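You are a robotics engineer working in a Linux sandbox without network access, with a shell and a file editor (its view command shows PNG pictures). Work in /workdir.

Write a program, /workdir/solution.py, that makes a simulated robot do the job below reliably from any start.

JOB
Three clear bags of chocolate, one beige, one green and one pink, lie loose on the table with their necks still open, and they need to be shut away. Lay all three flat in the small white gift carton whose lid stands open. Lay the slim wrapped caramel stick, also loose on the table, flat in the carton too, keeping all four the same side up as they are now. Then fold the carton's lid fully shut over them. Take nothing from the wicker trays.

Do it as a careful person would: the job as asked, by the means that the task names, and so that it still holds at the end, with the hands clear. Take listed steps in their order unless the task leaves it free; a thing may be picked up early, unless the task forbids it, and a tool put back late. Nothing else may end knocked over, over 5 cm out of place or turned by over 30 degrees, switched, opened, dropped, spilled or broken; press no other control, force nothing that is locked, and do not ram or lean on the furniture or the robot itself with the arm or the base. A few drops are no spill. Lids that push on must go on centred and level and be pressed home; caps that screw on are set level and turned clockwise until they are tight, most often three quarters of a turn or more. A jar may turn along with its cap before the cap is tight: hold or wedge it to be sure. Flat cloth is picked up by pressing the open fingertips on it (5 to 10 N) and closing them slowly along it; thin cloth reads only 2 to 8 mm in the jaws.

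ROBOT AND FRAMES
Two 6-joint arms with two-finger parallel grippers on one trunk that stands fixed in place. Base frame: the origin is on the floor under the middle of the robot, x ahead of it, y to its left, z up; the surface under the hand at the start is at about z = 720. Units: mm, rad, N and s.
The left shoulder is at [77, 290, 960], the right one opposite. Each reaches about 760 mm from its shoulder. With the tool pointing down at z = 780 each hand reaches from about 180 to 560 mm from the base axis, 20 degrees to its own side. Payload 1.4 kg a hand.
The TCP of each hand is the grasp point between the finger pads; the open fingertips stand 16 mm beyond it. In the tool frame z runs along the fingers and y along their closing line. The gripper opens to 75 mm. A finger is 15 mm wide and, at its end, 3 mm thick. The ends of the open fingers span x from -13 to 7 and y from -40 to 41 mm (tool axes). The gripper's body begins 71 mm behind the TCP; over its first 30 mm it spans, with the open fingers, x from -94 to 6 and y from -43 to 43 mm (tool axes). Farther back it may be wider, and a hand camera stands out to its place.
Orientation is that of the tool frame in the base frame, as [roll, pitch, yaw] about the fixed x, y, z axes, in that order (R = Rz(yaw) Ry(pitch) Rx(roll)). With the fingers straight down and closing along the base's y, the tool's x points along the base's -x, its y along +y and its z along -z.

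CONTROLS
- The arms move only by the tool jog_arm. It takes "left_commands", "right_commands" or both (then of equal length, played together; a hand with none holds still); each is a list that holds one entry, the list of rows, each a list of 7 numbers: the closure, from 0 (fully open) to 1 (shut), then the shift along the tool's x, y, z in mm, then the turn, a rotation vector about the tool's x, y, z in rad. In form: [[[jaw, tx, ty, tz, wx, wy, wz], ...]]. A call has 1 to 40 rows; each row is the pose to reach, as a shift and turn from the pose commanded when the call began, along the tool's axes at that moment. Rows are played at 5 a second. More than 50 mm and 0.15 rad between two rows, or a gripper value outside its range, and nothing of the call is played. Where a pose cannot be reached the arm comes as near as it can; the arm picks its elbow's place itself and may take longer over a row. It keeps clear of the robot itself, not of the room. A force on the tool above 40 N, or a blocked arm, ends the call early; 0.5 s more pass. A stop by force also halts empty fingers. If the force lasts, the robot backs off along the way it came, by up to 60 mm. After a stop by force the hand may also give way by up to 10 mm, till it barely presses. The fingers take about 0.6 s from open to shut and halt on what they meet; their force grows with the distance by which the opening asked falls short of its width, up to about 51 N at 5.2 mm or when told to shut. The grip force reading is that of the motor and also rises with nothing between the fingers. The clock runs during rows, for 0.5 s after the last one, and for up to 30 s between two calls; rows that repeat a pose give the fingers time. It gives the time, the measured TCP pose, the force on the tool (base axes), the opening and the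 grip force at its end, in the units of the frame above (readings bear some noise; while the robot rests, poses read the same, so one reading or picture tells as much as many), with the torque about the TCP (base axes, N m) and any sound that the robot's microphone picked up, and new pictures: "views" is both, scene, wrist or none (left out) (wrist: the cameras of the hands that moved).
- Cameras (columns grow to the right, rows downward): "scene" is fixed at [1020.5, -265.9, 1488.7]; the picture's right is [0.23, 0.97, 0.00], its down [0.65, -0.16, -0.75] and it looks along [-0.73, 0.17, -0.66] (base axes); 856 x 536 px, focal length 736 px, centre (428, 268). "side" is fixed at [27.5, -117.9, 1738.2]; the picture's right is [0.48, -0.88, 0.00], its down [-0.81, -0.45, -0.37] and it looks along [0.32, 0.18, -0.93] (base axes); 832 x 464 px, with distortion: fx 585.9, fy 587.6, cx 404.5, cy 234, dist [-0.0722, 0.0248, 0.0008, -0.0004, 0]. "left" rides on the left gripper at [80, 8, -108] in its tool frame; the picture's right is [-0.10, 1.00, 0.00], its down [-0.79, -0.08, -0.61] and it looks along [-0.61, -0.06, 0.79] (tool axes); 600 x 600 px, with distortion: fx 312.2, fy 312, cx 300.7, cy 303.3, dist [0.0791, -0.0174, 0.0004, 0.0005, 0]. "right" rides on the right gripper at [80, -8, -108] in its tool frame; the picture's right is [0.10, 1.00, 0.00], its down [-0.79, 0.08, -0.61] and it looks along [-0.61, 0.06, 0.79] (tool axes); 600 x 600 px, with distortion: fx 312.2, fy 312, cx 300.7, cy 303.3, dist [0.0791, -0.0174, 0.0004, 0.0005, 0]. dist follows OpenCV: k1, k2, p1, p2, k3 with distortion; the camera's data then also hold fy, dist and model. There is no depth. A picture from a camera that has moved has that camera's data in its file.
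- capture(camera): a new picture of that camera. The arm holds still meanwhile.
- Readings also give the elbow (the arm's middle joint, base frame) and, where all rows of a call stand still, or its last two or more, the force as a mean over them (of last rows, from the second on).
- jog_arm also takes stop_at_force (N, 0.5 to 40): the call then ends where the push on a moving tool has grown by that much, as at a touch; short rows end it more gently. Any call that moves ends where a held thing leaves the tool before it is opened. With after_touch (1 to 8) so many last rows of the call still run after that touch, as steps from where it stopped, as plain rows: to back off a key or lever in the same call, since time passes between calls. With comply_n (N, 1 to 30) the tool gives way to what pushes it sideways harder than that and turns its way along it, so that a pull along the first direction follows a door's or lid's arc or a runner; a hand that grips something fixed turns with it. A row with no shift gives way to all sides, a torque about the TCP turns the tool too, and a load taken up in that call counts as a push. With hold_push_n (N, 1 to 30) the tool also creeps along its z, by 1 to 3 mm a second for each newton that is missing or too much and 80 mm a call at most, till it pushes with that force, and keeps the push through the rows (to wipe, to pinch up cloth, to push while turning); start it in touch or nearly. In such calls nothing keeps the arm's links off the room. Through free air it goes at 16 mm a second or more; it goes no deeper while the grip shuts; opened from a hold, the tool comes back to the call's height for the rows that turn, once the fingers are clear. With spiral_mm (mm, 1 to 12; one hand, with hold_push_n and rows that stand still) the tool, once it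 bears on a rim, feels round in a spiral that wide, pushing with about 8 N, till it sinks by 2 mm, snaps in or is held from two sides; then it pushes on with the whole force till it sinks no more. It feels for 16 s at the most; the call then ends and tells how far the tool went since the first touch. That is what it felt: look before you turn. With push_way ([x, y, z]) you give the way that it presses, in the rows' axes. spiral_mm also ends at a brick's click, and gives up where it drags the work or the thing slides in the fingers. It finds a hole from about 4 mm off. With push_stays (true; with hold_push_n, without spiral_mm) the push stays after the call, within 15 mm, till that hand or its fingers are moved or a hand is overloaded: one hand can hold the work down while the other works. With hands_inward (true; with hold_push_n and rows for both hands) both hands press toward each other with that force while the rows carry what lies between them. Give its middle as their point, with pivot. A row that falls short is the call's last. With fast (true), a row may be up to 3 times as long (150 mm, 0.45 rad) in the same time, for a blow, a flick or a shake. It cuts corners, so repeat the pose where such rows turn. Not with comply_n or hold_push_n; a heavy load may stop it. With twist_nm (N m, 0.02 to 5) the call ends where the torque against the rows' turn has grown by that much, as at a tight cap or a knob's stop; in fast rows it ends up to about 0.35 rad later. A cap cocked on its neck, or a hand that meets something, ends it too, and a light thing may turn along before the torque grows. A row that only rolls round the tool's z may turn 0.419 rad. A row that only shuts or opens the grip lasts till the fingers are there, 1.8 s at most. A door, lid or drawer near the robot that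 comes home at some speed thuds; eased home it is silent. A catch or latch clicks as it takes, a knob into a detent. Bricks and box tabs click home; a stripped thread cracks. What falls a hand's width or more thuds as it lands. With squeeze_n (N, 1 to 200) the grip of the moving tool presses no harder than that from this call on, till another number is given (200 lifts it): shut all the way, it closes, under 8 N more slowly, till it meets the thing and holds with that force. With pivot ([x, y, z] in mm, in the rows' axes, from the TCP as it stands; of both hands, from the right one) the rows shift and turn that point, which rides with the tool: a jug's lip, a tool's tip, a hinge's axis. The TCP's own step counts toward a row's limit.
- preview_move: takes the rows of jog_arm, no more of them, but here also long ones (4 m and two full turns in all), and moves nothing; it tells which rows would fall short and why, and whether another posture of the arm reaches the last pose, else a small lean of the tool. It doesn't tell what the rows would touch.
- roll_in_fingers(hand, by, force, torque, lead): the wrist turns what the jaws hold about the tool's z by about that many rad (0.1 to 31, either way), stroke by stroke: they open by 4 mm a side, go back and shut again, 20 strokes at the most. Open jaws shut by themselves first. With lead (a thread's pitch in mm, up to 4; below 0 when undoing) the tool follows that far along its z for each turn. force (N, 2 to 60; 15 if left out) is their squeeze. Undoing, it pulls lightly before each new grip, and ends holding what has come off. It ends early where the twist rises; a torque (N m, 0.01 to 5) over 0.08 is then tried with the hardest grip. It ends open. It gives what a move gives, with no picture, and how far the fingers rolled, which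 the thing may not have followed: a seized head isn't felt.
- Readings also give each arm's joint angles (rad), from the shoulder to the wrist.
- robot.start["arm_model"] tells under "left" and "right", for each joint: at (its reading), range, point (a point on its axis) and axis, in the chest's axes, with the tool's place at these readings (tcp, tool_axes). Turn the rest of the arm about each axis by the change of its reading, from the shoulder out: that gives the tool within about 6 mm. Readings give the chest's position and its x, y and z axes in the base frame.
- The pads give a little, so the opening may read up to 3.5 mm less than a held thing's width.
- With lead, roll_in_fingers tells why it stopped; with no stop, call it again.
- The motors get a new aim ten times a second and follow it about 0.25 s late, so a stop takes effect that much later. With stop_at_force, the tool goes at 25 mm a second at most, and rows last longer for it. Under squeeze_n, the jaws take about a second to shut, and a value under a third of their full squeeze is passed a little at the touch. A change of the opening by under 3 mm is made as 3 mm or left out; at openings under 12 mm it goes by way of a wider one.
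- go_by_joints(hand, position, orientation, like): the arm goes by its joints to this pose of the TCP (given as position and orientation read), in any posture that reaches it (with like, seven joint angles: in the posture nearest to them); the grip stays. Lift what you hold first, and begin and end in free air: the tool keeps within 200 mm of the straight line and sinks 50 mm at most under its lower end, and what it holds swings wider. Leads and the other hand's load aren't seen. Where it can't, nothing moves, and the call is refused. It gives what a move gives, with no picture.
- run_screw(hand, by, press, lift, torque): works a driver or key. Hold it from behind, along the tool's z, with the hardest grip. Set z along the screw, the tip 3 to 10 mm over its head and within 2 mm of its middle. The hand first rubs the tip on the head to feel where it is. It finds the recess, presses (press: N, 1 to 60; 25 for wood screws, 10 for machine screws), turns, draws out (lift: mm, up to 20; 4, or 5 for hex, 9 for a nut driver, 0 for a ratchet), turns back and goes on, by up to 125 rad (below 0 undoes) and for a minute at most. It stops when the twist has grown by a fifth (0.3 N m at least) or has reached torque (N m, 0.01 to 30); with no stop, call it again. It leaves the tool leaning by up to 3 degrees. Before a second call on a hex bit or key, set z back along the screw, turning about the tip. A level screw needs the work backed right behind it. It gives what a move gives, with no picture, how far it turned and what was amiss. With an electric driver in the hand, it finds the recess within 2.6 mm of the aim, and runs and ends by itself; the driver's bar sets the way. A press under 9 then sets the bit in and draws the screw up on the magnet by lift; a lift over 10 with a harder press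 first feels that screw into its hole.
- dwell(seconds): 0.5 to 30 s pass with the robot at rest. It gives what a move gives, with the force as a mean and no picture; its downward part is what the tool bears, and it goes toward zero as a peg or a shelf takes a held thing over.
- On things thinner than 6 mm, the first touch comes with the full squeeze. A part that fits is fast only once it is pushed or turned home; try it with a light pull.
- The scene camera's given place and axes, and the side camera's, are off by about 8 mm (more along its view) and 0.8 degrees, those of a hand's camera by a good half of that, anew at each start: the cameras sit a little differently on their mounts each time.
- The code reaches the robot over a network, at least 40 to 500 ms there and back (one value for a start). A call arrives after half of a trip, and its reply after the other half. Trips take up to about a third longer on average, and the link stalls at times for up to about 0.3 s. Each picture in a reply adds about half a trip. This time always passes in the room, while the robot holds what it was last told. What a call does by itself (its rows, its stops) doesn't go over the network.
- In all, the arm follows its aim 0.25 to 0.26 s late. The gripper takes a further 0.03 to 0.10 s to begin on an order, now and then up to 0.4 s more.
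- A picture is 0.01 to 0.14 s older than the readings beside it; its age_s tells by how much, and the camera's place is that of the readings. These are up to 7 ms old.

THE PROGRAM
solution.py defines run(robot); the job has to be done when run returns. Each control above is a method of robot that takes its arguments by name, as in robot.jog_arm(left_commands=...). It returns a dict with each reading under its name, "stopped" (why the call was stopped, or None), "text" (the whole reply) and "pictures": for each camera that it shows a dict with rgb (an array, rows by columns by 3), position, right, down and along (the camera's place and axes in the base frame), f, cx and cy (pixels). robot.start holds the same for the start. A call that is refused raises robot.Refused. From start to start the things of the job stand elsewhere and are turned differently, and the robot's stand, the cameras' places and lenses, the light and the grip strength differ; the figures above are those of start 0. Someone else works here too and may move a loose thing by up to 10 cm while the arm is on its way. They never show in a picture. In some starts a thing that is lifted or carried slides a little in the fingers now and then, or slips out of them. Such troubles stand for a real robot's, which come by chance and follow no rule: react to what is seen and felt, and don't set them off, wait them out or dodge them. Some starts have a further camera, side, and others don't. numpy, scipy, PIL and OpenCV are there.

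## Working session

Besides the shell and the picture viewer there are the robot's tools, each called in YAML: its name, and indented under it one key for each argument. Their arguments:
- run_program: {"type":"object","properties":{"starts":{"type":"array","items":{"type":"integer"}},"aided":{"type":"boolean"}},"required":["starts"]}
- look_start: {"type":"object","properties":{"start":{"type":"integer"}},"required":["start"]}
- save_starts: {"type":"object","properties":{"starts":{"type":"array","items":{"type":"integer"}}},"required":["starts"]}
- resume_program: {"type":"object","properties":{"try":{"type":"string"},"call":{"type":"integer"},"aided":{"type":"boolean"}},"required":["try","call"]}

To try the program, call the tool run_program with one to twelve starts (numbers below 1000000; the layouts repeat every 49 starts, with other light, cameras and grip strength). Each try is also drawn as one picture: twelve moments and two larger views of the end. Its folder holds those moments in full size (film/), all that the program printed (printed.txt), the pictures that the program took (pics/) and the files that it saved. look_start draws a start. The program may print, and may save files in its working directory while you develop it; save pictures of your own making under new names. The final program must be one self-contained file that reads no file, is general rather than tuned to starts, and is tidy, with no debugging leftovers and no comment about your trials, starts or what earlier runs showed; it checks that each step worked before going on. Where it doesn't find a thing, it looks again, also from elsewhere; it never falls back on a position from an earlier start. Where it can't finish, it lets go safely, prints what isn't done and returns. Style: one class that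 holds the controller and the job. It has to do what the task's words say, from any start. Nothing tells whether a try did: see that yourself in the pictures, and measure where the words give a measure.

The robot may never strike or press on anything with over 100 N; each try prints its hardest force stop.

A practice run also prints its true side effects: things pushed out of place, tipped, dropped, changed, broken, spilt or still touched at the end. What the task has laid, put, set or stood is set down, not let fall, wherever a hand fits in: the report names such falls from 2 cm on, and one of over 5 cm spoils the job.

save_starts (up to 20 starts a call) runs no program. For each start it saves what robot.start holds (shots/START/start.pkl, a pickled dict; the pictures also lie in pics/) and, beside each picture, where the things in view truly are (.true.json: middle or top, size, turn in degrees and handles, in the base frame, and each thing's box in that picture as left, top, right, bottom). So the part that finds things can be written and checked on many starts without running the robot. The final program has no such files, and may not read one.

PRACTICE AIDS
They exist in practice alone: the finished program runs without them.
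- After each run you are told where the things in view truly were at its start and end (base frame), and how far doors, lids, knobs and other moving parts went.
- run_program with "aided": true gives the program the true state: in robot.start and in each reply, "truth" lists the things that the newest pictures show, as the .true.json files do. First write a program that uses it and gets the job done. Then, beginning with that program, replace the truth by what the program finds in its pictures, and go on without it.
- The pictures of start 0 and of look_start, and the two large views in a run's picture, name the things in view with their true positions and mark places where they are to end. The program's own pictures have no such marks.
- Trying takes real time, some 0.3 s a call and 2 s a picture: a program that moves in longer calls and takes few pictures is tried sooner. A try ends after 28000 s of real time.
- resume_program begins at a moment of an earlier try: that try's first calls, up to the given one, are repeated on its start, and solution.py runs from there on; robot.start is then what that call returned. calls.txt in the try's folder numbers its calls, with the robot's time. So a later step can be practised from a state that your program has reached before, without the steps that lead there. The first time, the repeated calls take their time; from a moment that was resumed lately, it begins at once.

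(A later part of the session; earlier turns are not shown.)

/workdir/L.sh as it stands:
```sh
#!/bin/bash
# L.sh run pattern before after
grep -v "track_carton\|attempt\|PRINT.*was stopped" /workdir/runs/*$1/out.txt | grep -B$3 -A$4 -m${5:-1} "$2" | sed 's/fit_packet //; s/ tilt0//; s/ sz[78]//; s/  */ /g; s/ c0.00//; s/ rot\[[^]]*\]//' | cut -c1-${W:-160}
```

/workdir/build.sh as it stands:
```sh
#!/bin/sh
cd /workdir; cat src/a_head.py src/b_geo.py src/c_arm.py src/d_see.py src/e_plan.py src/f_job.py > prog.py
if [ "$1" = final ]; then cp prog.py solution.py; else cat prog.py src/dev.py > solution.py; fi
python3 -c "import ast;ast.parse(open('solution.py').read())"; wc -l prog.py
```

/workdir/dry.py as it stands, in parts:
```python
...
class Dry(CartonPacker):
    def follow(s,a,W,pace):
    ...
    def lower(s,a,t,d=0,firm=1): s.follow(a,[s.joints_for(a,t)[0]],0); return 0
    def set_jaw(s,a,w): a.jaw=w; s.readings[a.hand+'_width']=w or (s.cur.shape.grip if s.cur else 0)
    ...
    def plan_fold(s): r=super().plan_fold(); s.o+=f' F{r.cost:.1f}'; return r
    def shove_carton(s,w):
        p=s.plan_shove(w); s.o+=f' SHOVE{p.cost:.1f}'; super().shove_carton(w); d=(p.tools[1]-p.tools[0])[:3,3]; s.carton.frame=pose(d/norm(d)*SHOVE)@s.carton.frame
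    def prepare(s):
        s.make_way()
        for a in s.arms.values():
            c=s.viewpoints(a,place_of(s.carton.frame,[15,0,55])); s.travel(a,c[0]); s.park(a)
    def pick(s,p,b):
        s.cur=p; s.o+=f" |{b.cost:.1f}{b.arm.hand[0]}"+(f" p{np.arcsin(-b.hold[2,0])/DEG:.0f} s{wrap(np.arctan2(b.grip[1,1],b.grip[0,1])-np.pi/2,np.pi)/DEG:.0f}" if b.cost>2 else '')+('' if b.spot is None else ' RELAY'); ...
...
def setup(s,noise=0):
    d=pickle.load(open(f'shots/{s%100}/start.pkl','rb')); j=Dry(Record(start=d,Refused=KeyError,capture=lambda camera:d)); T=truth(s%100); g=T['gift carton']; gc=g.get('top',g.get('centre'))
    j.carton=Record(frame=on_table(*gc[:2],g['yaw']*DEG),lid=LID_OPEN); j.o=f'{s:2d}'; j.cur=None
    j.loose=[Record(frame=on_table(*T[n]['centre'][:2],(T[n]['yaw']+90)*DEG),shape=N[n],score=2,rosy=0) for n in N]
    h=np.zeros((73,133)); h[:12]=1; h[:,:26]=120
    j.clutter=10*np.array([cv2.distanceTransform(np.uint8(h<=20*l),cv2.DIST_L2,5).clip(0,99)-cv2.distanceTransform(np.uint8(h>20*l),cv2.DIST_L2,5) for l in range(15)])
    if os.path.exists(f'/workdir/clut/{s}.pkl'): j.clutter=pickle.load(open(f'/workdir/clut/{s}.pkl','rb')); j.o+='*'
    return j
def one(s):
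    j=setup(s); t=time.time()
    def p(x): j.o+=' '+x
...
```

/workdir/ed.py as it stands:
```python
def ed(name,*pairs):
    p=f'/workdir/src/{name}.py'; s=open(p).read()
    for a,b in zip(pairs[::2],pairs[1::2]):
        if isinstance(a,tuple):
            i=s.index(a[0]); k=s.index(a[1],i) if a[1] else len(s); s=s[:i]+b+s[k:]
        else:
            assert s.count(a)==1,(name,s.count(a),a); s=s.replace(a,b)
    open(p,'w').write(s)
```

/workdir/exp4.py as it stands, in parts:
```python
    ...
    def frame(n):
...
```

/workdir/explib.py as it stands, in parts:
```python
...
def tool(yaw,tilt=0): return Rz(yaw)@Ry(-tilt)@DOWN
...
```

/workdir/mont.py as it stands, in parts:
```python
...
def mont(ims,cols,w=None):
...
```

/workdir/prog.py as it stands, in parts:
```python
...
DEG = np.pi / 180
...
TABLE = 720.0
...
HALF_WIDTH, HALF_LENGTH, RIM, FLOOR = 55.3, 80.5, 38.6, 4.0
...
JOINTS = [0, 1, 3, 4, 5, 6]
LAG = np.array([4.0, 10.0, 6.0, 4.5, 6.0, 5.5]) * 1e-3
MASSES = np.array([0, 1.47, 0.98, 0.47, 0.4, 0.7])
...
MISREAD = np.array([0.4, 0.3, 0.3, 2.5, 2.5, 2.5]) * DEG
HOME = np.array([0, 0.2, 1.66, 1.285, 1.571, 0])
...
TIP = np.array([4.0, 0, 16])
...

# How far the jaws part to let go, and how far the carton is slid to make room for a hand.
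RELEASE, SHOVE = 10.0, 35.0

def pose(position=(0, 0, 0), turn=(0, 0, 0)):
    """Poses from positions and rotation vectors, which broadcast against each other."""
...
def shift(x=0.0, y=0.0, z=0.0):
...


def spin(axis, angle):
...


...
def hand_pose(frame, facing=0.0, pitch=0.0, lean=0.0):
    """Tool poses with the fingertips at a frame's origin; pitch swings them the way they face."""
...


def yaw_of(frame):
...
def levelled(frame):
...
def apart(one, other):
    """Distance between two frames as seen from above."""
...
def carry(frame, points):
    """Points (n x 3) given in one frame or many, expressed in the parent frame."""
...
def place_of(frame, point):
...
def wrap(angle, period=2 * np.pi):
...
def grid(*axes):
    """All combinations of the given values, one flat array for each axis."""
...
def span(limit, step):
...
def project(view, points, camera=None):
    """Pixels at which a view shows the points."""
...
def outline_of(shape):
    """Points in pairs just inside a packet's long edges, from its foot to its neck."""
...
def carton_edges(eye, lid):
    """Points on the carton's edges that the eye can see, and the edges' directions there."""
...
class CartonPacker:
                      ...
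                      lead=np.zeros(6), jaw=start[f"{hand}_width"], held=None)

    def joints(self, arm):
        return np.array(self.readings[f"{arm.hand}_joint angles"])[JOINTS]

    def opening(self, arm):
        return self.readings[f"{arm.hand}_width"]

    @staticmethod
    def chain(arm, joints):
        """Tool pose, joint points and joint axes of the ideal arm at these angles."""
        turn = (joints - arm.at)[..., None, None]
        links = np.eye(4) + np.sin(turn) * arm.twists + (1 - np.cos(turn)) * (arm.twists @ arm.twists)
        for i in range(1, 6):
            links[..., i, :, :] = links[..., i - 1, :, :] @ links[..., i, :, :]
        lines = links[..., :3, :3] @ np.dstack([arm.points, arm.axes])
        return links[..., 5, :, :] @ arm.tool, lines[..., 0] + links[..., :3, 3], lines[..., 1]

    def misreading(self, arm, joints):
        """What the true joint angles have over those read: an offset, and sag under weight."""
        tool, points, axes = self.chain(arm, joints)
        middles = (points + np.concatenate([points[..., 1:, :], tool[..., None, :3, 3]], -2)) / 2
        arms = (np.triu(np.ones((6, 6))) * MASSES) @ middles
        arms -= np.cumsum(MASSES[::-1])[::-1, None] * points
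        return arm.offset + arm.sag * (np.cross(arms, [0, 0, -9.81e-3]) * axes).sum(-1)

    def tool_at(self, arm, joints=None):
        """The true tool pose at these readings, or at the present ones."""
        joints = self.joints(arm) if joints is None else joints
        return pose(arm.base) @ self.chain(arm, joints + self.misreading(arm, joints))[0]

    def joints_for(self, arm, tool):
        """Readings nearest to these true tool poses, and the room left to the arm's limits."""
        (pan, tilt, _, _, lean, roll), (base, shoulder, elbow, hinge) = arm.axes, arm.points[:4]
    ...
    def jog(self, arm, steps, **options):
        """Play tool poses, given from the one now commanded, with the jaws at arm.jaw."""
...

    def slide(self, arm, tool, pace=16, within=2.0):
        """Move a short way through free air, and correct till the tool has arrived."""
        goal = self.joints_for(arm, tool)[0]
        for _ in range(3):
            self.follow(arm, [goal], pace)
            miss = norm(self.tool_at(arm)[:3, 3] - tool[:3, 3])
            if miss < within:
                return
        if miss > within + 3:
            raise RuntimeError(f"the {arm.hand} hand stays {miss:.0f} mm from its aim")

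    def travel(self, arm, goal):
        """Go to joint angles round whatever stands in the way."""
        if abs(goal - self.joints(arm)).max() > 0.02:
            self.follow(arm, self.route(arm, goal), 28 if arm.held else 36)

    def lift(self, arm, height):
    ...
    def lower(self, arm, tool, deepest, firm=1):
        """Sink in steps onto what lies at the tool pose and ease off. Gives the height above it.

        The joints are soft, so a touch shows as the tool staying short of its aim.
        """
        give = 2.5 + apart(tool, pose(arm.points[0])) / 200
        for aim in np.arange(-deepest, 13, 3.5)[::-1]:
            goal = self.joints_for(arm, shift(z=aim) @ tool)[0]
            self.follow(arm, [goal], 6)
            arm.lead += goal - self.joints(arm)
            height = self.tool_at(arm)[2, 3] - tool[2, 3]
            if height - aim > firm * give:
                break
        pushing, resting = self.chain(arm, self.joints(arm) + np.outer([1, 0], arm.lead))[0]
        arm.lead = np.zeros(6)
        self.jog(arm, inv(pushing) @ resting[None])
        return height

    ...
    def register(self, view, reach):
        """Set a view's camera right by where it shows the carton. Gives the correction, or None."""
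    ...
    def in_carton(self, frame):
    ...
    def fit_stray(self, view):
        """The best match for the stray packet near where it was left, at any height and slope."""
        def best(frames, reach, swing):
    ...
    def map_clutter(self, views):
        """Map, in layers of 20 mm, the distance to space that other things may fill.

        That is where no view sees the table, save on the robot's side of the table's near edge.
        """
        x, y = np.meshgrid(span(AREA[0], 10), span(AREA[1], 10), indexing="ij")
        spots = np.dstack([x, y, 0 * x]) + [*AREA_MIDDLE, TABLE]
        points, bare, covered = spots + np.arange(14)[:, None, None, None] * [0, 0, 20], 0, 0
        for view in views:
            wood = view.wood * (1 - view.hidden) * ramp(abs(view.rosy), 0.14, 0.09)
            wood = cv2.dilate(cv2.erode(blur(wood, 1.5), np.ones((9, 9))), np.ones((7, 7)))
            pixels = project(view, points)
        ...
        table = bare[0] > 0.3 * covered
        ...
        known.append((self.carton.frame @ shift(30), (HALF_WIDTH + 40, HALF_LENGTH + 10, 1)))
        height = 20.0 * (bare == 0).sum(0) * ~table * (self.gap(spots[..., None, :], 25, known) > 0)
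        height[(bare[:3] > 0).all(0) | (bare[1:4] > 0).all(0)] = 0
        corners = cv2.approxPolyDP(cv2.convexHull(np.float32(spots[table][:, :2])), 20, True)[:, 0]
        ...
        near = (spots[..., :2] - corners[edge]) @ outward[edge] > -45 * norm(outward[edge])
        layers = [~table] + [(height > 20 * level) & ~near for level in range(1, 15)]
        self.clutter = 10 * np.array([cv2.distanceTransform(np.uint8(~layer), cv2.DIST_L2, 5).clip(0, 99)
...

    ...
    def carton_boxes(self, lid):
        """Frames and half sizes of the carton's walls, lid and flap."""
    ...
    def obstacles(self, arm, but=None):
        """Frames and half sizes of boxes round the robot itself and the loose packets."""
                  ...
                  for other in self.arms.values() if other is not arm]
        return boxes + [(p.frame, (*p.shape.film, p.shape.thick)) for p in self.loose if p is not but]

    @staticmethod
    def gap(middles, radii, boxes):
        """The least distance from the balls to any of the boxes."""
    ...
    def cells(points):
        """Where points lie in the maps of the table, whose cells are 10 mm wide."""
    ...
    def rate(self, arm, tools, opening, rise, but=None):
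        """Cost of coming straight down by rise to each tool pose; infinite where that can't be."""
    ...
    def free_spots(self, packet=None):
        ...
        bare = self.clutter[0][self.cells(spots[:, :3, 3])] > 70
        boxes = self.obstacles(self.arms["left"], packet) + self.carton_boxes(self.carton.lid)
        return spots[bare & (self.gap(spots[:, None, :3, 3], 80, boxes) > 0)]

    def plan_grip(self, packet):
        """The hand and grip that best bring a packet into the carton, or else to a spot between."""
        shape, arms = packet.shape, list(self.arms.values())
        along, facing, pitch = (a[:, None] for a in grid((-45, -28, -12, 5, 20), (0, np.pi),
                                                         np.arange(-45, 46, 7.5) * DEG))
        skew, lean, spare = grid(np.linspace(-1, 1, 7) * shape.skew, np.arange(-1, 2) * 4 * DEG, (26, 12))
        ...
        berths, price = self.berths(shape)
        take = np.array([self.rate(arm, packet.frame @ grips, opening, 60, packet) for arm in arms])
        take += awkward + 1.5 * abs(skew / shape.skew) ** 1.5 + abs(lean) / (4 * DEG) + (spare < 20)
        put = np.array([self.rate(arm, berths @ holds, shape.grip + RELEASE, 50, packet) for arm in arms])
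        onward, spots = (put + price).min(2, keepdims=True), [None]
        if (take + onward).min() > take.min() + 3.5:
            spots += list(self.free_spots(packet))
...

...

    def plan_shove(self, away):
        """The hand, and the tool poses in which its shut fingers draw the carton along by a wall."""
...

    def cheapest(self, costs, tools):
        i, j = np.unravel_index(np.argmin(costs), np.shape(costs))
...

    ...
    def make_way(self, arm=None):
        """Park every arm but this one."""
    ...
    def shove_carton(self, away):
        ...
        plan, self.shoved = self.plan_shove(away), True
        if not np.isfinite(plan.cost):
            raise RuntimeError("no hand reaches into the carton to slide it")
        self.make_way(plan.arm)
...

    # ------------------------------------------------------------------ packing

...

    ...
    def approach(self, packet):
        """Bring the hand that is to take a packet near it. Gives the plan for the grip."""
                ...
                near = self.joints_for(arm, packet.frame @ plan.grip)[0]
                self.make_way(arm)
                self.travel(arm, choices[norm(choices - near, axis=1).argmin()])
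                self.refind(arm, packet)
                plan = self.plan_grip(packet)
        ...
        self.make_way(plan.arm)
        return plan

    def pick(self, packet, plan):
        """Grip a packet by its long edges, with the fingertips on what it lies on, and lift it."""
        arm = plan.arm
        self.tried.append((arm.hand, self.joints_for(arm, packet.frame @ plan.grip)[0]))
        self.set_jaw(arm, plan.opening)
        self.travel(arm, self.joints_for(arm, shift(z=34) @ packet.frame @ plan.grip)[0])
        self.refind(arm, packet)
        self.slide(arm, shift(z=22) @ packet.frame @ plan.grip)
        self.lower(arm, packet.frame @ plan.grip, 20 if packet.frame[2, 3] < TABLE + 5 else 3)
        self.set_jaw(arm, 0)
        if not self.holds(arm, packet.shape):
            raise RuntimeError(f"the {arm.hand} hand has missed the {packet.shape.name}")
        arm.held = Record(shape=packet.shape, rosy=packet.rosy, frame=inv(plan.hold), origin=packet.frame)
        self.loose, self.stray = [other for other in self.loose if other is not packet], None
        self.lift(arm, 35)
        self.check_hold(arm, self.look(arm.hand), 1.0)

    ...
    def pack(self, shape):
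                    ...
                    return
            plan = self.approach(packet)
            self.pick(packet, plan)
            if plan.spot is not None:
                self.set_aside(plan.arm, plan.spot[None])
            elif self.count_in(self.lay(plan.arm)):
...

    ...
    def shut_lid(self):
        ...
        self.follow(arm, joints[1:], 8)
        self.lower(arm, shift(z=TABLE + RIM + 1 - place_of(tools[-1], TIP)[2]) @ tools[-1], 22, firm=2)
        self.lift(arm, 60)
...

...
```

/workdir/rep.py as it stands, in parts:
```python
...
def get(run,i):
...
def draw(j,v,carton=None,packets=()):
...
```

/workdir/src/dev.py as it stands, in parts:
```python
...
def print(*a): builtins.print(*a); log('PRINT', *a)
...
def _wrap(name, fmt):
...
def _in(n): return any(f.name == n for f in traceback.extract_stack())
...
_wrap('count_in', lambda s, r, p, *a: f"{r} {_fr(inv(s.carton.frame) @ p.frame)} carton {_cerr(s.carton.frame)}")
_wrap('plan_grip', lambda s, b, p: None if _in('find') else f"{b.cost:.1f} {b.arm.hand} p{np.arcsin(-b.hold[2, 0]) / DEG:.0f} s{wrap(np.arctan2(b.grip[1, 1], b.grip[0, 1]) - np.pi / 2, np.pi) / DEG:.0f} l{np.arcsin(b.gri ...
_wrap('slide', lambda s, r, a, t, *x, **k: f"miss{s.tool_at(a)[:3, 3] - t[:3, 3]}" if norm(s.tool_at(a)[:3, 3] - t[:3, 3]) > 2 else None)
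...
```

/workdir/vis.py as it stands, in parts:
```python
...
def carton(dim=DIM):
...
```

```bash
cd /workdir && python3 - <<'E'
from ed import ed
ed('a_head',"LAG = np.array([4.0, 10.0, 6.0, 4.5, 6.0, 5.5]) * 1e-3","LAG = np.array([3.7, 10.0, 5.7, 4.5, 5.5, 5.2]) * 1e-3",
"""# How far the jaws part to let go, and how far the carton is slid to make room for a hand.
RELEASE, SHOVE = 10.0, 35.0""","""# How far the jaws part to let go, and how far the carton and a packet are slid to make room.
RELEASE, SHOVE, NUDGE = 10.0, 35.0, 65.0""")
ed('c_arm',
("    def slide(","    def travel("),
'''    @staticmethod
    def slack(arm, tool):
        """By how much the tool's height may miss its aim in free air; it grows with the reach."""
        return 2.5 + apart(tool, pose(arm.points[0])) / 200

    def slide(self, arm, tool):
        """Move a short way through free air, and correct till the tool has arrived."""
        goal = self.joints_for(arm, tool)[0]
        for _ in range(3):
            self.follow(arm, [goal], 16)
            arm.lead += (goal - self.joints(arm)) / 2
            miss = norm((self.tool_at(arm) - tool)[:3, 3] / [3, 3, self.slack(arm, tool)])
            if miss < 0.7:
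                return
        if miss > 2.2:
            raise RuntimeError(f"the {arm.hand} hand stays short of its aim")

''',
("        give = 2.5 +","        return height"),
'''        give = firm * self.slack(arm, tool)
        for aim in range(8, -deepest - 1, -4):
            goal = self.joints_for(arm, shift(z=aim) @ tool)[0]
            self.follow(arm, [goal], 6)
            arm.lead += goal - self.joints(arm)
            height = self.tool_at(arm)[2, 3] - tool[2, 3]
            if height - aim > (give if aim < -give else 2.2 * give):
                break
        push, arm.lead = arm.lead, arm.lead.clip(-LAG, LAG) / 2
        pushing, resting = self.chain(arm, self.joints(arm) + [push, arm.lead])[0]
        self.jog(arm, inv(pushing) @ resting[None])
''')
ed('d_see',
"        height = 20.0 * (bare == 0).sum(0) * ~table * (self.gap(spots[..., None, :], 25, known) > 0)\n",
"        other = ~table & (self.gap(spots[..., None, :], 25, known) > 0)\n        height = 20.0 * (bare == 0).sum(0) * other\n",
"layers = [~table] +","layers = [other | near] +")
ed('e_plan',
'''        return boxes + [(p.frame, (*p.shape.film, p.shape.thick)) for p in self.loose if p is not but]
''','''        return boxes + self.packet_boxes(but)

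    def packet_boxes(self, but=None):
        return [(p.frame, (*p.shape.film, p.shape.thick)) for p in self.loose if p is not but]
''',
'boxes = self.obstacles(self.arms["left"], packet) + self.carton_boxes','boxes = self.packet_boxes(packet) + self.carton_boxes',
"+ (spare < 20)\n","""+ (spare < 20)
        stagger = shape.grip / 2 * np.tan(abs(skew))
        take[:, (along - stagger < 12 - shape.film[0]) | (along + stagger > 26)] = np.inf
""",
("    def plan_shove(","    def cheapest("),
'''    def plan_push(self, start, length, but=None):
        """The hand, and the tool poses in which its shut fingertips go along a frame's x axis."""
        facing, pitch, lean = (a[:, None] for a in grid(np.arange(18) * 20 * DEG, np.arange(-30, 46, 15) * DEG,
                                                        np.arange(-1, 2) * 12 * DEG))
        tools = hand_pose(start @ shift(np.linspace(0, length, 3)), facing, pitch, lean)
        return self.cheapest([np.where(self.joints_for(arm, tools[:, -1])[1] > 0.03, 0, np.inf)
                              + self.rate(arm, tools if but else tools[:, :1], 0.0, 45, but).max(1)
                              + (abs(np.cos(facing)) / 2 + abs(pitch) + abs(lean))[:, 0]
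                              for arm in self.arms.values()], tools)

    def plan_shove(self, away):
        """The push from within, on one of its walls, that slides the carton about this way."""
        way = np.round(np.arctan2(*(away @ self.carton.frame[:2, :2])[::-1]) / (np.pi / 2)) * np.pi / 2
        wall = abs(np.cos(way)) * HALF_WIDTH + abs(np.sin(way)) * HALF_LENGTH
        return self.plan_push(self.carton.frame @ spin("z", way) @ shift(wall - 17, 0, RIM - 13), SHOVE + 9)

    def plan_nudge(self, packet):
        """The push that best slides a packet over bare table; its cost takes in the grip after it."""
        plans, boxes = [Record(cost=np.inf)], self.packet_boxes(packet) + self.carton_boxes(self.carton.lid)
        for side in range(4):
            start = (packet.frame @ shift(side % 2 * packet.shape.sweet_at) @ spin("z", side * np.pi / 2)
                     @ shift(-packet.shape.film[side % 2] - 16))
            after = pose(NUDGE * start[:3, 0]) @ packet.frame
            outline = carry(after, outline_of(packet.shape))
            if self.clutter[0][self.cells(outline)].min() > 0 and self.gap(outline, 15, boxes) > 0:
                plans.append(self.plan_push(start, NUDGE + 10, packet))
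                if np.isfinite(plans[-1].cost):
                    plans[-1].cost += self.plan_grip(packet, after).cost
        return min(plans, key=lambda plan: plan.cost)

''',
"def plan_grip(self, packet):","def plan_grip(self, packet, frame=None):",
"        shape, arms = packet.shape, list(self.arms.values())\n","        shape, arms = packet.shape, list(self.arms.values())\n        frame = packet.frame if frame is None else frame\n",
"self.rate(arm, packet.frame @ grips,","self.rate(arm, frame @ grips,")
ed('f_job',
("    def shove_carton(","    # ------------------------------------------------------------------ packing"),
'''    def push(self, plan, deepest):
        """Come down with shut fingers beside a thing and slide it along."""
        arm = plan.arm
        self.make_way(arm)
        self.set_jaw(arm, 0)
        self.travel(arm, self.joints_for(arm, shift(z=40) @ plan.tools[0])[0])
        self.slide(arm, shift(z=26) @ plan.tools[0])
        height = self.lower(arm, plan.tools[0], deepest)
        self.follow(arm, self.joints_for(arm, shift(z=0.6 * height - 3) @ plan.tools[1:])[0], 6)
        self.lift(arm, 45)

    def shove_carton(self, away):
        """Slide the carton a little, about this way, to make room for a hand."""
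        plan, self.shoved = self.plan_shove(away), True
        if not np.isfinite(plan.cost):
            raise RuntimeError("no hand reaches into the carton to slide it")
        self.push(plan, 0)

''',
("        if not np.isfinite(plan.cost):\n            if apart(self.carton","    def pick("),
'''        return plan

    def make_room(self, packet, cost):
        """Where a grip is awkward, slide the packet or else the carton. Tells whether it did."""
        if cost > 3 and packet.frame[2, 3] < TABLE + 1 and not self.in_carton(packet.frame):
            plan = self.plan_nudge(packet)
            if plan.cost < cost:
                self.push(plan, 20)
                self.stray = None
                return True
        if np.isfinite(cost):
            return False
        if apart(self.carton.frame, packet.frame) > 200:
            raise RuntimeError(f"no grip brings the {packet.shape.name} to the carton")
        self.shove_carton((self.carton.frame - packet.frame)[:2, 3])
        return True

''',
"        self.set_jaw(arm, plan.opening)\n","        self.make_way(arm)\n        self.set_jaw(arm, plan.opening)\n",
"20 if packet.frame[2, 3] < TABLE + 5 else 3)","20 if packet.frame[2, 3] < TABLE + 5 else 4)",
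"""            plan = self.approach(packet)
""","""            plan = self.approach(packet)
            if self.make_room(packet, plan.cost):
                continue
""",
"        for _ in range(3):\n            packet = self.find_stray","        for _ in range(4):\n            packet = self.find_stray",
"@ tools[-1], 22, firm=2)","@ tools[-1], 24, firm=1.6)")
ed('dev',"_wrap('plan_grip', lambda s, b, p: None if _in('find') else","_wrap('plan_nudge', lambda s, r, p: f\"{r.cost:.1f} {r.arm.hand} {(r.tools[-1] - r.tools[0])[:2, 3]}\" if np.isfinite(r.cost) else 'none')\n_wrap('plan_grip', lambda s, b, p, *a: None if _in('find') or a else")
s=open('dry.py').read()
s=s.replace("d=(p.tools[1]-p.tools[0])[:3,3]; s.carton.frame=pose(d/norm(d)*SHOVE)@s.carton.frame","""d=(p.tools[1]-p.tools[0])[:3,3]; s.carton.frame=pose(d/norm(d)*SHOVE)@s.carton.frame
    def plan_nudge(s,p): r=super().plan_nudge(p); r.p=p; s.o+=f' n{r.cost:.1f}'; return r
    def push(s,p,deep):
        super().push(p,deep); d=(p.tools[1]-p.tools[0])[:3,3]
        if deep: p.p.frame=pose(d/norm(d)*NUDGE)@p.p.frame; s.o+=' NUDGE'""")
s=s.replace("    return j\n","    if s>=100:\n        for a in j.arms.values(): a.offset=np.random.default_rng(s).normal(0,1,6)*MISREAD; a.base+=(j.chain(a,HOME)[0]-j.tool_at(a,HOME))[:3,3]\n    return j\n").replace("clut/{s}.pkl","clut/{s%100}.pkl")
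open('dry.py','w').write(s)
E
./build.sh; export OMP_NUM_THREADS=1 OPENBLAS_NUM_THREADS=1; python3 t13.py 012_start1 010_start4 010_start7 012_start18 012_start20 010_start28 012_start16 012_start25 012_start29;  timeout 500 python3 dry.py 1 101 201 4 7 16 18 118 20 23 26 126 28 29 102 122
```

```text
1373 prog.py
 1* |0.0l |0.0r |0.2r n3.4 |3.1l p45 s-15 [5:4] ^198 F0.5 ok 29s
101* |0.0l |0.0r |0.2r |2.4l p45 s-15 [8:6] ^106 F0.5 ok 25s
201* |0.0l |0.1r |0.2r n3.5 |3.5l p45 s-15 [4:4] ^162 F0.8 ok 27s
 4* |0.0r |0.0l |0.6r |0.0l Finf SHOVE0.6 F0.8 ok 25s
 7* |0.4r |0.7r n1.7 NUDGE |0.5r [4:1] ^222 n3.5 |3.4l p7 s0 RELAY |1.0r ^193 F0.1 ok 29s
16* |0.0l |0.4l n1.9 NUDGE |0.1l ^112 |0.3l F0.0 ok 33s
18* |0.2l ninf |5.4r p-30 s-20 RELAY |0.1r ninf SHOVE0.6 |2.4r p-15 s-30 ^185 |1.0l F0.0 ok 47s
118* |0.0l ninf |3.3l p45 s10 Setback: the left arm has no clear way. ninf |3.5r p-22 s-10 ^110 ninf SHOVE0.6 |2.1l p7 s0 ^271 |1.0l F0.0 ok 38s
20* |0.0r ^186 |0.4l ninf |6.1r p-30 s20 RELAY |0.0r ^193 |0.3l F0.0 ok 32s
23 |0.4l [4:2] ^176 |1.7r n3.8 NUDGE |0.0l ^185 |0.0l F0.1 ok 23s
26 |0.0l |0.2l |0.7r ^165 n4.3 |3.4l p45 s45 F0.3 ok 17s
126 |0.0l |0.2l ^104 |0.7r ^125 |2.5l p45 s30 F0.2 ok 14s
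28* |0.8l [4:1] ^176 ninf |3.8l p-15 s-30 ^184 ninf |3.2l p-30 s0 |0.0l F0.0 ok 25s
29* |0.2l |0.5l ^116 n3.1 |3.0r p7 s0 RELAY |0.0l |0.4l ^115 F0.0 ok 27s
102 |0.0l |0.4r ^190 |2.1r p23 s0 ^185 |2.6l p45 s-45 F0.1 ok 17s
122 |0.0r |0.1l n3.3 NUDGE |0.0r |1.7l F0.0 ok 30s
```

```bash
cd /workdir && ./build.sh && cat > t19.py <<'E'
from rep import *
j,v,e=get('012_start1',80); j.tried=[]
p=[p for p in j.loose if p.shape.name!='bag'][0]; print(p.frame[:3,3],yaw_of(p.frame)/DEG,[(q.shape.name,round(q.score,2),q.frame[:2,3]) for q in j.loose])
def show(b): print(f"{b.cost:.1f} {b.arm.hand} p{np.arcsin(-b.hold[2, 0]) / DEG:.0f} s{wrap(np.arctan2(b.grip[1, 1], b.grip[0, 1]) - np.pi / 2, np.pi) / DEG:.0f} a{place_of(b.grip, TIP)[0]:.0f}",b.spot is not None)
show(j.plan_grip(p)); t=time.time(); n=j.plan_nudge(p); print(n.cost,(n.tools[-1]-n.tools[0])[:2,3],time.time()-t)
c=j.clutter; j.clutter=np.full_like(c,500); show(j.plan_grip(p))
E
python3 t19.py; W=140 ./L.sh 012_start1 "held thing left" 0 12 | grep -v "plan_grip"
```

```text
1373 prog.py
[628.4  193.32 720.  ] -112.50000000000001 [('caramel stick', np.float32(1.99), array([628.4 , 193.32])), ('caramel stick', np.float32(1.3), array([772.33, 340.69]))]
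12.9 left p45 s45 a5 False
3.441229917167706 [-69.29  28.7 ] 2.371717929840088
3.9 left p45 s45 a5 False
[150] TEXT stopped in row 26 (right hand): the held thing left the tool; the commanded pose is now the measured one ['stopped in row 26 (rig
[156] note_packets p47 bag 2.28 [469. 346.] | car 1.98 [633. 187.] | bag 1.94 [334. 23.] | car 1.30 [771. 340.]
[158] fit_carton p48 right met63 share0.86 lid121.0 ERR [ 3.4 -0.9 1. ]/-0.1
[161] fit_carton p49 right met61 share0.90 lid121.0 ERR [ 0.1 -1.2 2.7]/-0.1
[163] fit_carton p50 right met130 share0.88 lid121.0 ERR [1.9 0.9 1.4]/0.4
[165] fit_carton p51 right met84 share0.95 lid121.0 ERR [1.4 1.4 2. ]/0.1
[167] fit_carton p52 right met108 share0.96 lid121.0 ERR [ 1.7 -3.1 0.4]/0.1
[167] PRINT Setback: the bag is not where it was left.
[172] note_packets p56 bag 2.29 [469. 346.] | car 1.98 [634. 188.] | bag 1.95 [335. 22.] | car 1.32 [771. 340.]
[174] p57 refind o0.58 s0.85 r0.14 t1.36 moved[3. 1. 0.]/0.0 ERR strawberry [ 4.9 -0.4 0. ]/-1.0
[177] p58 refind o0.55 s0.72 r0.15 t1.18 moved[-3. 0.1 0. ]/-1.5 ERR strawberry [ 1.9 -0.3 0. ]/-2.5
```

```bash
cd /workdir && cat > t20.py <<'E'
from rep import *
ims=[]
for a in sys.argv[1:]:
    if '_' in a: run=a; continue
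    j,v,e=get(run,int(a)); j.register(v,12); t=time.time(); p=j.fit_stray(v)
    print(a,'left',j.stray.frame[:3,3],f'{yaw_of(j.stray.frame)/DEG:.0f} fit',p.frame[:3,3],f'{yaw_of(p.frame)/DEG:.0f} nod{np.arcsin(-p.frame[2,0])/DEG:.0f} o{p.outline:.2f} s{p.sweet:.2f} c{p.colour:.2f} eye',v.camera[:3,3].round(),f'{time.time()-t:.0f}s')
    im=draw(j,v,None,[p])[:450]; ims.append(cv2.resize(im,None,fx=.7,fy=.7,interpolation=cv2.INTER_AREA))
cv2.imwrite('v/a.png',mont(ims,3))
print({k.split()[1]:(np.round(t['centre']).tolist(),t['yaw'],t.get('tilt')) for k,t in e['truth'].items() if 'carton' not in k})
E
python3 t20.py 012_start1 48 49 50 51 52
```

```text
48 left [399.07  45.58 787.89] -97 fit [342.53  22.33 752.26] -94 nod12 o0.32 s0.82 c1.00 eye [412.  42. 963.] 5s
49 left [399.07  45.58 787.89] -97 fit [339.97  24.21 752.18] -94 nod12 o0.21 s0.87 c1.00 eye [390.  56. 960.] 5s
50 left [399.07  45.58 787.89] -97 fit [367.64   6.24 740.  ] -91 nod12 o0.04 s0.68 c0.95 eye [ 253. -104.  922.] 4s
51 left [399.07  45.58 787.89] -97 fit [377.51  16.86 752.  ] -94 nod-0 o0.08 s0.70 c0.99 eye [360. -45. 942.] 4s
52 left [399.07  45.58 787.89] -97 fit [376.6   41.45 728.  ] -91 nod-0 o0.04 s0.55 c0.97 eye [225.  42. 886.] 5s
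{'almond': ([336.0, 20.0, 724.0], 179.0, 0), 'matcha': ([420.0, 79.0, 728.0], -4.0, 0), 'strawberry': ([469.0, 344.0, 724.0], 34.0, 0), 'caramel': ([630.0, 189.0, 723.0], 159.0, 0)}
```

View /workdir/v/a.png

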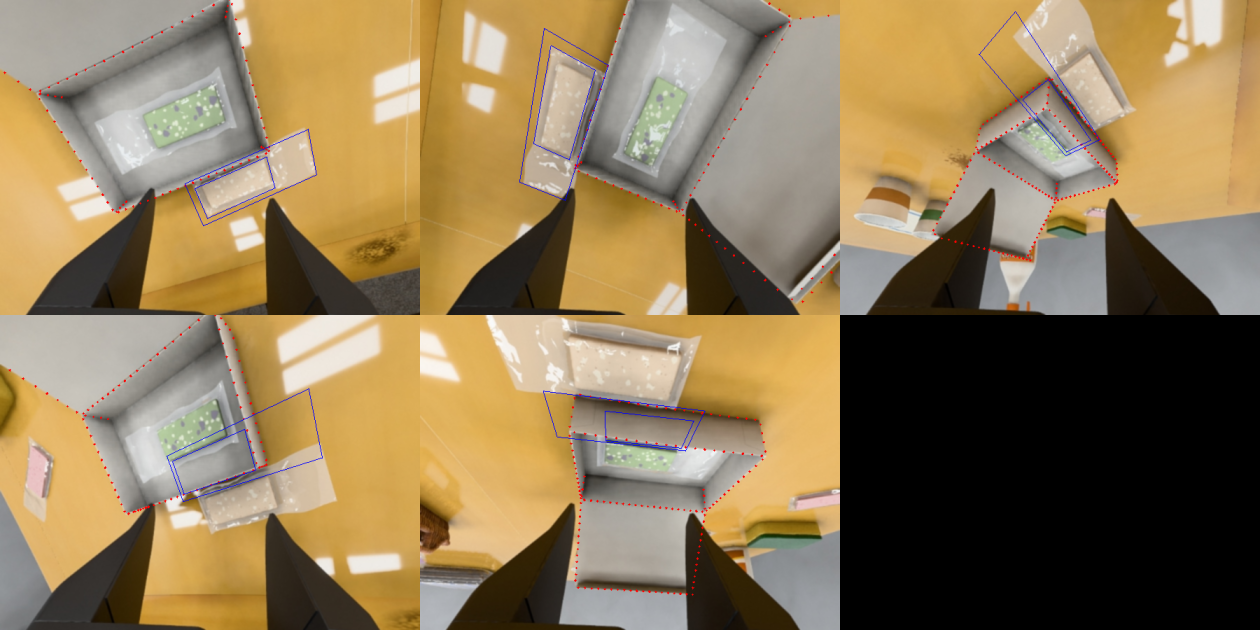

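```bash
cd /workdir && python3 - <<'E'
from ed import ed
ed('d_see',
"for yaw in span(swing, 1.5 * DEG):","for yaw in span(swing, max(swing / 15, 1.5 * DEG)):",
"""        rough = best(shift(z=np.arange(0, 40, 12)) @ levelled(self.stray.frame), 50, 40 * DEG).frame
""","""        points, along = carton_edges((inv(self.carton.frame) @ view.camera)[:3, 3], self.carton.lid)
        dashes = project(view, carry(self.carton.frame, np.stack([points - 4 * along, points + 4 * along], 1)))
        cv2.polylines(view.hidden, np.int32(np.round(dashes)), False, 1, 7)
        rough = best(shift(z=np.arange(0, 40, 12)) @ levelled(self.stray.frame), 90, 60 * DEG).frame
""",
"""        novelty = np.full(len(postures), np.inf)
        for _ in range(count):
            goal = postures[novelty.argmax()]
            novelty = np.minimum(novelty, norm(postures - goal, axis=1))
            self.travel(arm, goal)
""","""        traits = np.c_[postures, (self.tool_at(arm, postures) @ arm.mount)[:, :3, 3] / 80]
        novelty = np.full(len(postures), np.inf)
        for _ in range(count):
            i = novelty.argmax()
            novelty = np.minimum(novelty, norm(traits - traits[i], axis=1))
            self.travel(arm, postures[i])
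""")
E
./build.sh; python3 t20.py 012_start1 48 49 50 51 52
```

```text
1377 prog.py
48 left [399.07  45.58 787.89] -97 fit [341.5   22.02 752.21] -94 nod12 o0.25 s0.80 c1.00 eye [412.  42. 963.] 4s
49 left [399.07  45.58 787.89] -97 fit [339.87  23.93 752.02] -94 nod12 o0.19 s0.86 c1.00 eye [390.  56. 960.] 4s
50 left [399.07  45.58 787.89] -97 fit [331.49  16.82 728.  ] -93 nod-0 o0.53 s0.79 c1.00 eye [ 253. -104.  922.] 4s
51 left [399.07  45.58 787.89] -97 fit [337.54  16.7  732.  ] -91 nod-0 o0.55 s0.68 c1.00 eye [360. -45. 942.] 4s
52 left [399.07  45.58 787.89] -97 fit [334.55  18.86 720.  ] -91 nod-0 o0.33 s0.83 c1.00 eye [225.  42. 886.] 5s
{'almond': ([336.0, 20.0, 724.0], 179.0, 0), 'matcha': ([420.0, 79.0, 728.0], -4.0, 0), 'strawberry': ([469.0, 344.0, 724.0], 34.0, 0), 'caramel': ([630.0, 189.0, 723.0], 159.0, 0)}
```

```bash
cd /workdir && cat > build.sh <<'E'
#!/bin/sh
cd /workdir; cat src/a_head.py src/b_geo.py src/c_arm.py src/d_see.py src/e_plan.py src/f_job.py > prog.py
if [ "$1" = final ]; then cp prog.py solution.py; else cat prog.py src/dev.py > solution.py; fi
if [ "$1" = drop ]; then sed -i 's/^_DROP = \[\]/_DROP = list(np.random.default_rng().permutation([15, 40, 60, 85]))/' solution.py; fi
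python3 -c "import ast;ast.parse(open('solution.py').read())"; wc -l prog.py
E
./build.sh drop
```

```text
1377 prog.py
```

run_program:
  starts: [1,3,6,9]
  aided: true

```text
start 1: the program ran to its end; ended at 1140 s after 405 calls; force stops 0; side effects: spare stick tipped; spare stick doesn't lie flat; picture: runs/014_start1/film.png
truly, at the start (base frame, mm): filled almond bag middle [432.0, -157.0, 724.0], turned 106.0 degrees; gift carton top [420.0, 78.0, 722.0], turned -3.0 degrees; filled matcha bag middle [331.0, -273.0, 724.0], turned -121.0 degrees; filled strawberry bag middle [425.0, 255.0, 724.0], turned 31.0 degrees; spare caramel slim stick middle [630.0, 189.0, 723.0], turned 159.0 degrees; gift carton lid middle [503.0, 73.0, 810.0], turned to 120.1 degrees (shut 0.0, open 150.0); lemon cake middle [302.0, -498.0, 762.0], turned -97.0 degrees; berry cake middle [266.0, -497.0, 759.0], turned -97.0 degrees; berry cake middle [236.0, -494.0, 760.0], turned -97.0 degrees; lemon cake middle [331.0, -500.0, 762.0], turned -97.0 degrees; lemon cake middle [361.0, -503.0, 764.0], turned -97.0 degrees; white cake middle [298.0, -552.0, 762.0], turned -97.0 degrees; pistachio cake middle [266.0, -554.0, 761.0], turned -97.0 degrees; pistachio cake middle [236.0, -550.0, 761.0], turned -97.0 degrees; white cake middle [330.0, -554.0, 764.0], turned -97.0 degrees; gift carton middle [420.0, 78.0, 739.0], turned -3.0 degrees
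truly, at the end (base frame, mm): filled almond bag middle [402.0, 67.0, 745.0], turned 170.0 degrees; gift carton top [405.0, 66.0, 722.0], turned -22.0 degrees; filled matcha bag middle [401.0, 61.0, 737.0], turned -23.0 degrees; filled strawberry bag middle [406.0, 79.0, 728.0], turned -22.0 degrees; spare caramel slim stick middle [374.0, 119.0, 758.0], turned 68.0 degrees; gift carton lid middle [485.0, 35.0, 809.0], turned to 122.0 degrees (shut 0.0, open 150.0); lemon cake middle [331.0, -500.0, 762.0], turned -97.0 degrees; lemon cake middle [361.0, -503.0, 764.0], turned -97.0 degrees; blueberry name card middle [525.0, -339.0, 734.0], turned -99.0 degrees; caramel name card middle [515.0, -407.0, 734.0], turned -99.0 degrees; white cake middle [330.0, -554.0, 764.0], turned -97.0 degrees; white cake middle [361.0, -557.0, 768.0], turned -97.0 degrees; blueberry chocolate bar middle [574.0, -349.0, 755.0], turned -103.0 degrees; caramel chocolate bar middle [564.0, -417.0, 755.0], turned -103.0 degrees; cake menu card middle [197.0, -534.0, 757.0], turned -97.0 degrees; blueberry chocolate bar middle [594.0, -356.0, 756.0], turned -104.0 degrees
truly, parts that move: gift carton lid turns from 0 (shut) to 150 (open) degrees: 120.1 at the start, 120.1 to 122 on the way, 122 at the end; spray bottle trigger turns from 0 (shut) to 20 (open) degrees: -0 at the start, -0 to -0 on the way, -0 at the end
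Setback: forced drop.
Setback: forced drop.
Setback: forced drop.
Setback: the right hand has missed the bag.
Setback: the left hand has missed the caramel stick.
Setback: forced drop.
Setback: the left hand has missed the caramel stick.
Setback: the caramel stick is not where it was left.
Setback: the caramel stick is not where it was seen.
Not done: laying the caramel stick in, shutting the lid.

start 3: the program ran to its end; ended at 782 s after 330 calls; force stops 0; side effects: none; picture: runs/014_start3/film.png
truly, at the start (base frame, mm): filled almond bag middle [313.0, -59.0, 724.0], turned -84.0 degrees; gift carton top [327.0, 117.0, 722.0], turned 165.0 degrees; filled matcha bag middle [360.0, -176.0, 724.0], turned -161.0 degrees; filled strawberry bag middle [243.0, 368.0, 724.0], turned 11.0 degrees; spare caramel slim stick middle [528.0, 216.0, 723.0], turned 60.0 degrees; gift carton lid middle [246.0, 138.0, 810.0], turned to 120.1 degrees (shut 0.0, open 150.0); cake menu card middle [373.0, -432.0, 757.0], turned -87.0 degrees; berry cake middle [404.0, -385.0, 760.0], turned -86.0 degrees; pistachio cake middle [414.0, -441.0, 761.0], turned -87.0 degrees; berry cake middle [434.0, -383.0, 759.0], turned -87.0 degrees; pistachio cake middle [444.0, -439.0, 761.0], turned -87.0 degrees; lemon cake middle [470.0, -377.0, 762.0], turned -86.0 degrees; tart menu card middle [379.0, -531.0, 749.0], turned -87.0 degrees; white cake middle [475.0, -432.0, 762.0], turned -87.0 degrees; dark cake middle [457.0, -491.0, 757.0], turned -86.0 degrees; milk tart middle [419.0, -547.0, 760.0], turned -88.0 degrees
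truly, at the end (base frame, mm): filled almond bag middle [332.0, 118.0, 737.0], turned -15.0 degrees; gift carton top [328.0, 118.0, 722.0], turned 165.0 degrees; filled matcha bag middle [332.0, 120.0, 728.0], turned -18.0 degrees; filled strawberry bag middle [325.0, 118.0, 745.0], turned 164.0 degrees; spare caramel slim stick middle [331.0, 127.0, 753.0], turned -19.0 degrees; gift carton lid middle [331.0, 117.0, 759.0], turned to -0.0 degrees (shut 0.0, open 150.0); berry cake middle [404.0, -385.0, 760.0], turned -86.0 degrees; berry cake middle [434.0, -383.0, 759.0], turned -87.0 degrees; cake menu card middle [373.0, -432.0, 757.0], turned -87.0 degrees; lemon cake middle [470.0, -377.0, 762.0], turned -86.0 degrees; pistachio cake middle [414.0, -441.0, 761.0], turned -87.0 degrees; pistachio cake middle [444.0, -439.0, 761.0], turned -87.0 degrees; lemon cake middle [499.0, -374.0, 762.0], turned -87.0 degrees; white cake middle [475.0, -432.0, 762.0], turned -87.0 degrees; lemon cake middle [528.0, -372.0, 764.0], turned -87.0 degrees; white cake middle [507.0, -428.0, 764.0], turned -87.0 degrees
truly, parts that move: gift carton lid turns from 0 (shut) to 150 (open) degrees: 120.1 at the start, -0 to 121 on the way, -0 at the end
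Setback: forced drop.
Setback: forced drop.
Setback: the bag is not where it was seen.
Setback: forced drop.
Setback: forced drop.
The job is done.

start 6: the program ran to its end; ended at 1168 s after 385 calls; force stops 0; side effects: gift carton was pushed out of place; open bag was dropped, not set down; picture: runs/014_start6/film.png
truly, at the start (base frame, mm): filled almond bag middle [551.0, -67.0, 724.0], turned 109.0 degrees; gift carton top [465.0, 82.0, 722.0], turned 153.0 degrees; filled matcha bag middle [578.0, -297.0, 724.0], turned -80.0 degrees; filled strawberry bag middle [303.0, 232.0, 724.0], turned -39.0 degrees; spare caramel slim stick middle [440.0, 321.0, 723.0], turned -40.0 degrees; gift carton lid middle [390.0, 119.0, 810.0], turned to 120.1 degrees (shut 0.0, open 150.0); gift carton middle [465.0, 82.0, 739.0], turned 153.0 degrees; sponge middle [424.0, 445.0, 736.0]; spray bottle trigger middle [513.0, 538.0, 945.0], turned to -0.0 degrees (shut 0.0, open 20.0)
truly, at the end (base frame, mm): filled almond bag middle [466.0, 87.0, 762.0], turned 123.0 degrees; gift carton top [450.0, 141.0, 722.0], turned 126.0 degrees; filled matcha bag middle [457.0, 112.0, 734.0], turned -55.0 degrees; filled strawberry bag middle [443.0, 132.0, 728.0], turned -51.0 degrees; spare caramel slim stick middle [440.0, 321.0, 723.0], turned -40.0 degrees; gift carton lid middle [390.0, 225.0, 791.0], turned to 147.1 degrees (shut 0.0, open 150.0); spray bottle trigger middle [513.0, 538.0, 945.0], turned to -0.0 degrees (shut 0.0, open 20.0); sponge middle [424.0, 445.0, 736.0]; gift carton middle [450.0, 141.0, 739.0], turned 126.0 degrees; spray bottle middle [549.0, 544.0, 855.0], turned 8.0 degrees
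truly, parts that move: gift carton lid turns from 0 (shut) to 150 (open) degrees: 120.1 at the start, 120.1 to 147.1 on the way, 147.1 at the end; spray bottle trigger turns from 0 (shut) to 20 (open) degrees: -0 at the start, -0 to -0 on the way, -0 at the end
Setback: the left hand's views of the carton disagree.
Setback: forced drop.
Setback: forced drop.
Setback: the right hand has missed the bag.
Setback: the right hand has missed the bag.
Setback: the right hand has missed the bag.
Setback: forced drop.
Setback: the bag is not where it was left.
Setback: no loose bag is to be seen.
Setback: no loose bag is to be seen.
Setback: no loose bag is to be seen.
Not done: laying the third bag in, laying the caramel stick in, shutting the lid.

start 9: the program ran to its end; ended at 24 s after 12 calls; force stops 0; side effects: none; picture: runs/014_start9/film.png
truly, at the start (base frame, mm): filled almond bag middle [239.0, -106.0, 724.0], turned -50.0 degrees; gift carton top [449.0, 12.0, 722.0], turned -180.0 degrees; filled matcha bag middle [381.0, -294.0, 724.0], turned 85.0 degrees; filled strawberry bag middle [387.0, 196.0, 724.0], turned 45.0 degrees; spare caramel slim stick middle [616.0, 170.0, 723.0], turned -77.0 degrees; gift carton lid middle [365.0, 11.0, 810.0], turned to 120.1 degrees (shut 0.0, open 150.0); gift carton middle [449.0, 12.0, 739.0], turned -180.0 degrees; berry cake middle [275.0, -441.0, 760.0], turned -94.0 degrees; berry cake middle [304.0, -443.0, 759.0], turned -95.0 degrees; lemon cake middle [341.0, -443.0, 762.0], turned -94.0 degrees; lemon cake middle [370.0, -443.0, 762.0], turned -95.0 degrees; blueberry name card middle [557.0, -275.0, 734.0], turned -97.0 degrees; lemon cake middle [400.0, -445.0, 764.0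], turned -95.0 degrees; caramel name card middle [550.0, -343.0, 734.0], turned -97.0 degrees; blueberry chocolate bar middle [607.0, -283.0, 755.0], turned -101.0 degrees; cake menu card middle [237.0, -483.0, 757.0], turned -95.0 degrees
truly, at the end (base frame, mm): filled almond bag middle [239.0, -106.0, 724.0], turned -50.0 degrees; gift carton top [449.0, 12.0, 722.0], turned -180.0 degrees; filled matcha bag middle [381.0, -294.0, 724.0], turned 85.0 degrees; filled strawberry bag middle [387.0, 196.0, 724.0], turned 45.0 degrees; spare caramel slim stick middle [616.0, 170.0, 723.0], turned -77.0 degrees; gift carton lid middle [365.0, 11.0, 810.0], turned to 120.1 degrees (shut 0.0, open 150.0); lemon cake middle [341.0, -443.0, 762.0], turned -94.0 degrees; lemon cake middle [370.0, -443.0, 762.0], turned -95.0 degrees; berry cake middle [304.0, -443.0, 759.0], turned -95.0 degrees; berry cake middle [275.0, -441.0, 760.0], turned -94.0 degrees; lemon cake middle [400.0, -445.0, 764.0], turned -95.0 degrees; white cake middle [339.0, -497.0, 762.0], turned -95.0 degrees; white cake middle [371.0, -497.0, 764.0], turned -95.0 degrees; pistachio cake middle [307.0, -500.0, 761.0], turned -95.0 degrees; white cake middle [402.0, -499.0, 768.0], turned -95.0 degrees; pistachio cake middle [277.0, -498.0, 761.0], turned -95.0 degrees
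truly, parts that move: gift carton lid turns from 0 (shut) to 150 (open) degrees: 120.1 at the start, 120.1 to 120.1 on the way, 120.1 at the end
Setback: the left hand has nowhere to look from.
Setback: the left hand has nowhere to look from.
Setback: the left hand has nowhere to look from.
Setback: the left hand has nowhere to look from.
Setback: the left hand has nowhere to look from.
Not done: finding the carton, laying the first bag in, laying the second bag in, laying the third bag in, laying the caramel stick in, shutting the lid.
```

```bash
cd /workdir && rm -rf runs/*/pics; head -3 runs/014_start9/out.txt | cut -c1-150; echo; head -24 runs/014_start6/out.txt | sed 's/  */ /g' | cut -c1-130 | awk 'NR<8 || NR>19'; python3 rep.py 014_start9 0 1 014_start6 0 1 2 3
```

```text
[4] search_carton [ 585.8 -312.7  719.6]/-5.4 met110 share0.73 ERR [-136.8  324.7   -0.4]/174.6
[4] PRINT Setback: the left hand has nowhere to look from.
[6] search_carton [ 584.5 -330.   720.7]/-5.9 met102 share0.74 ERR [-135.5  342.     0.7]/174.1

[6] search_carton [463. 97.9 714.8]/152.9 met150 share0.90 ERR [ 9. -13.3 -5.2]/-0.1
[8] fit_carton p2 left met80 share0.67 lid121.0 ERR [ 41.8 -13.9 -20.4]/-2.9
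[8] fit_carton p2 left met96 share0.60 lid121.0 ERR [ 29.3 -14.7 -37.3]/175.9
[10] fit_carton p3 left met109 share0.66 lid121.0 ERR [-12.9 -27.8 -14.1]/-7.1
[10] fit_carton p3 left met117 share0.76 lid121.0 ERR [ -3.4 -23.6 -4.8]/176.9
[12] fit_carton p4 left met77 share0.54 lid121.0 ERR [ -0.9 -3.1 -14.4]/179.0
[14] fit_carton p5 left met103 share0.62 lid121.0 ERR [-11.7 -6.9 -16.7]/179.7
[57] fit_carton p24 scene met146 share0.87 lid121.0 ERR [ 8.7 -13.3 -4.8]/-0.1
[58] fit_carton p25 side met148 share0.82 lid121.0 ERR [ 7.2 -2. -2.5]/-0.2
[58] note_packets p25 bag 2.39 [304. 233.] | car 2.35 [440. 320.] | bag 2.29 [558. -66.] | bag 2.15 [ 585. -290.]
[58] attempt prepare True clock199.2 real207 cpu38
[62] track_carton [466. 81.8 720. ]/153.2 lid121.0 ERR [-1. -0.3 0. ]/0.2
```

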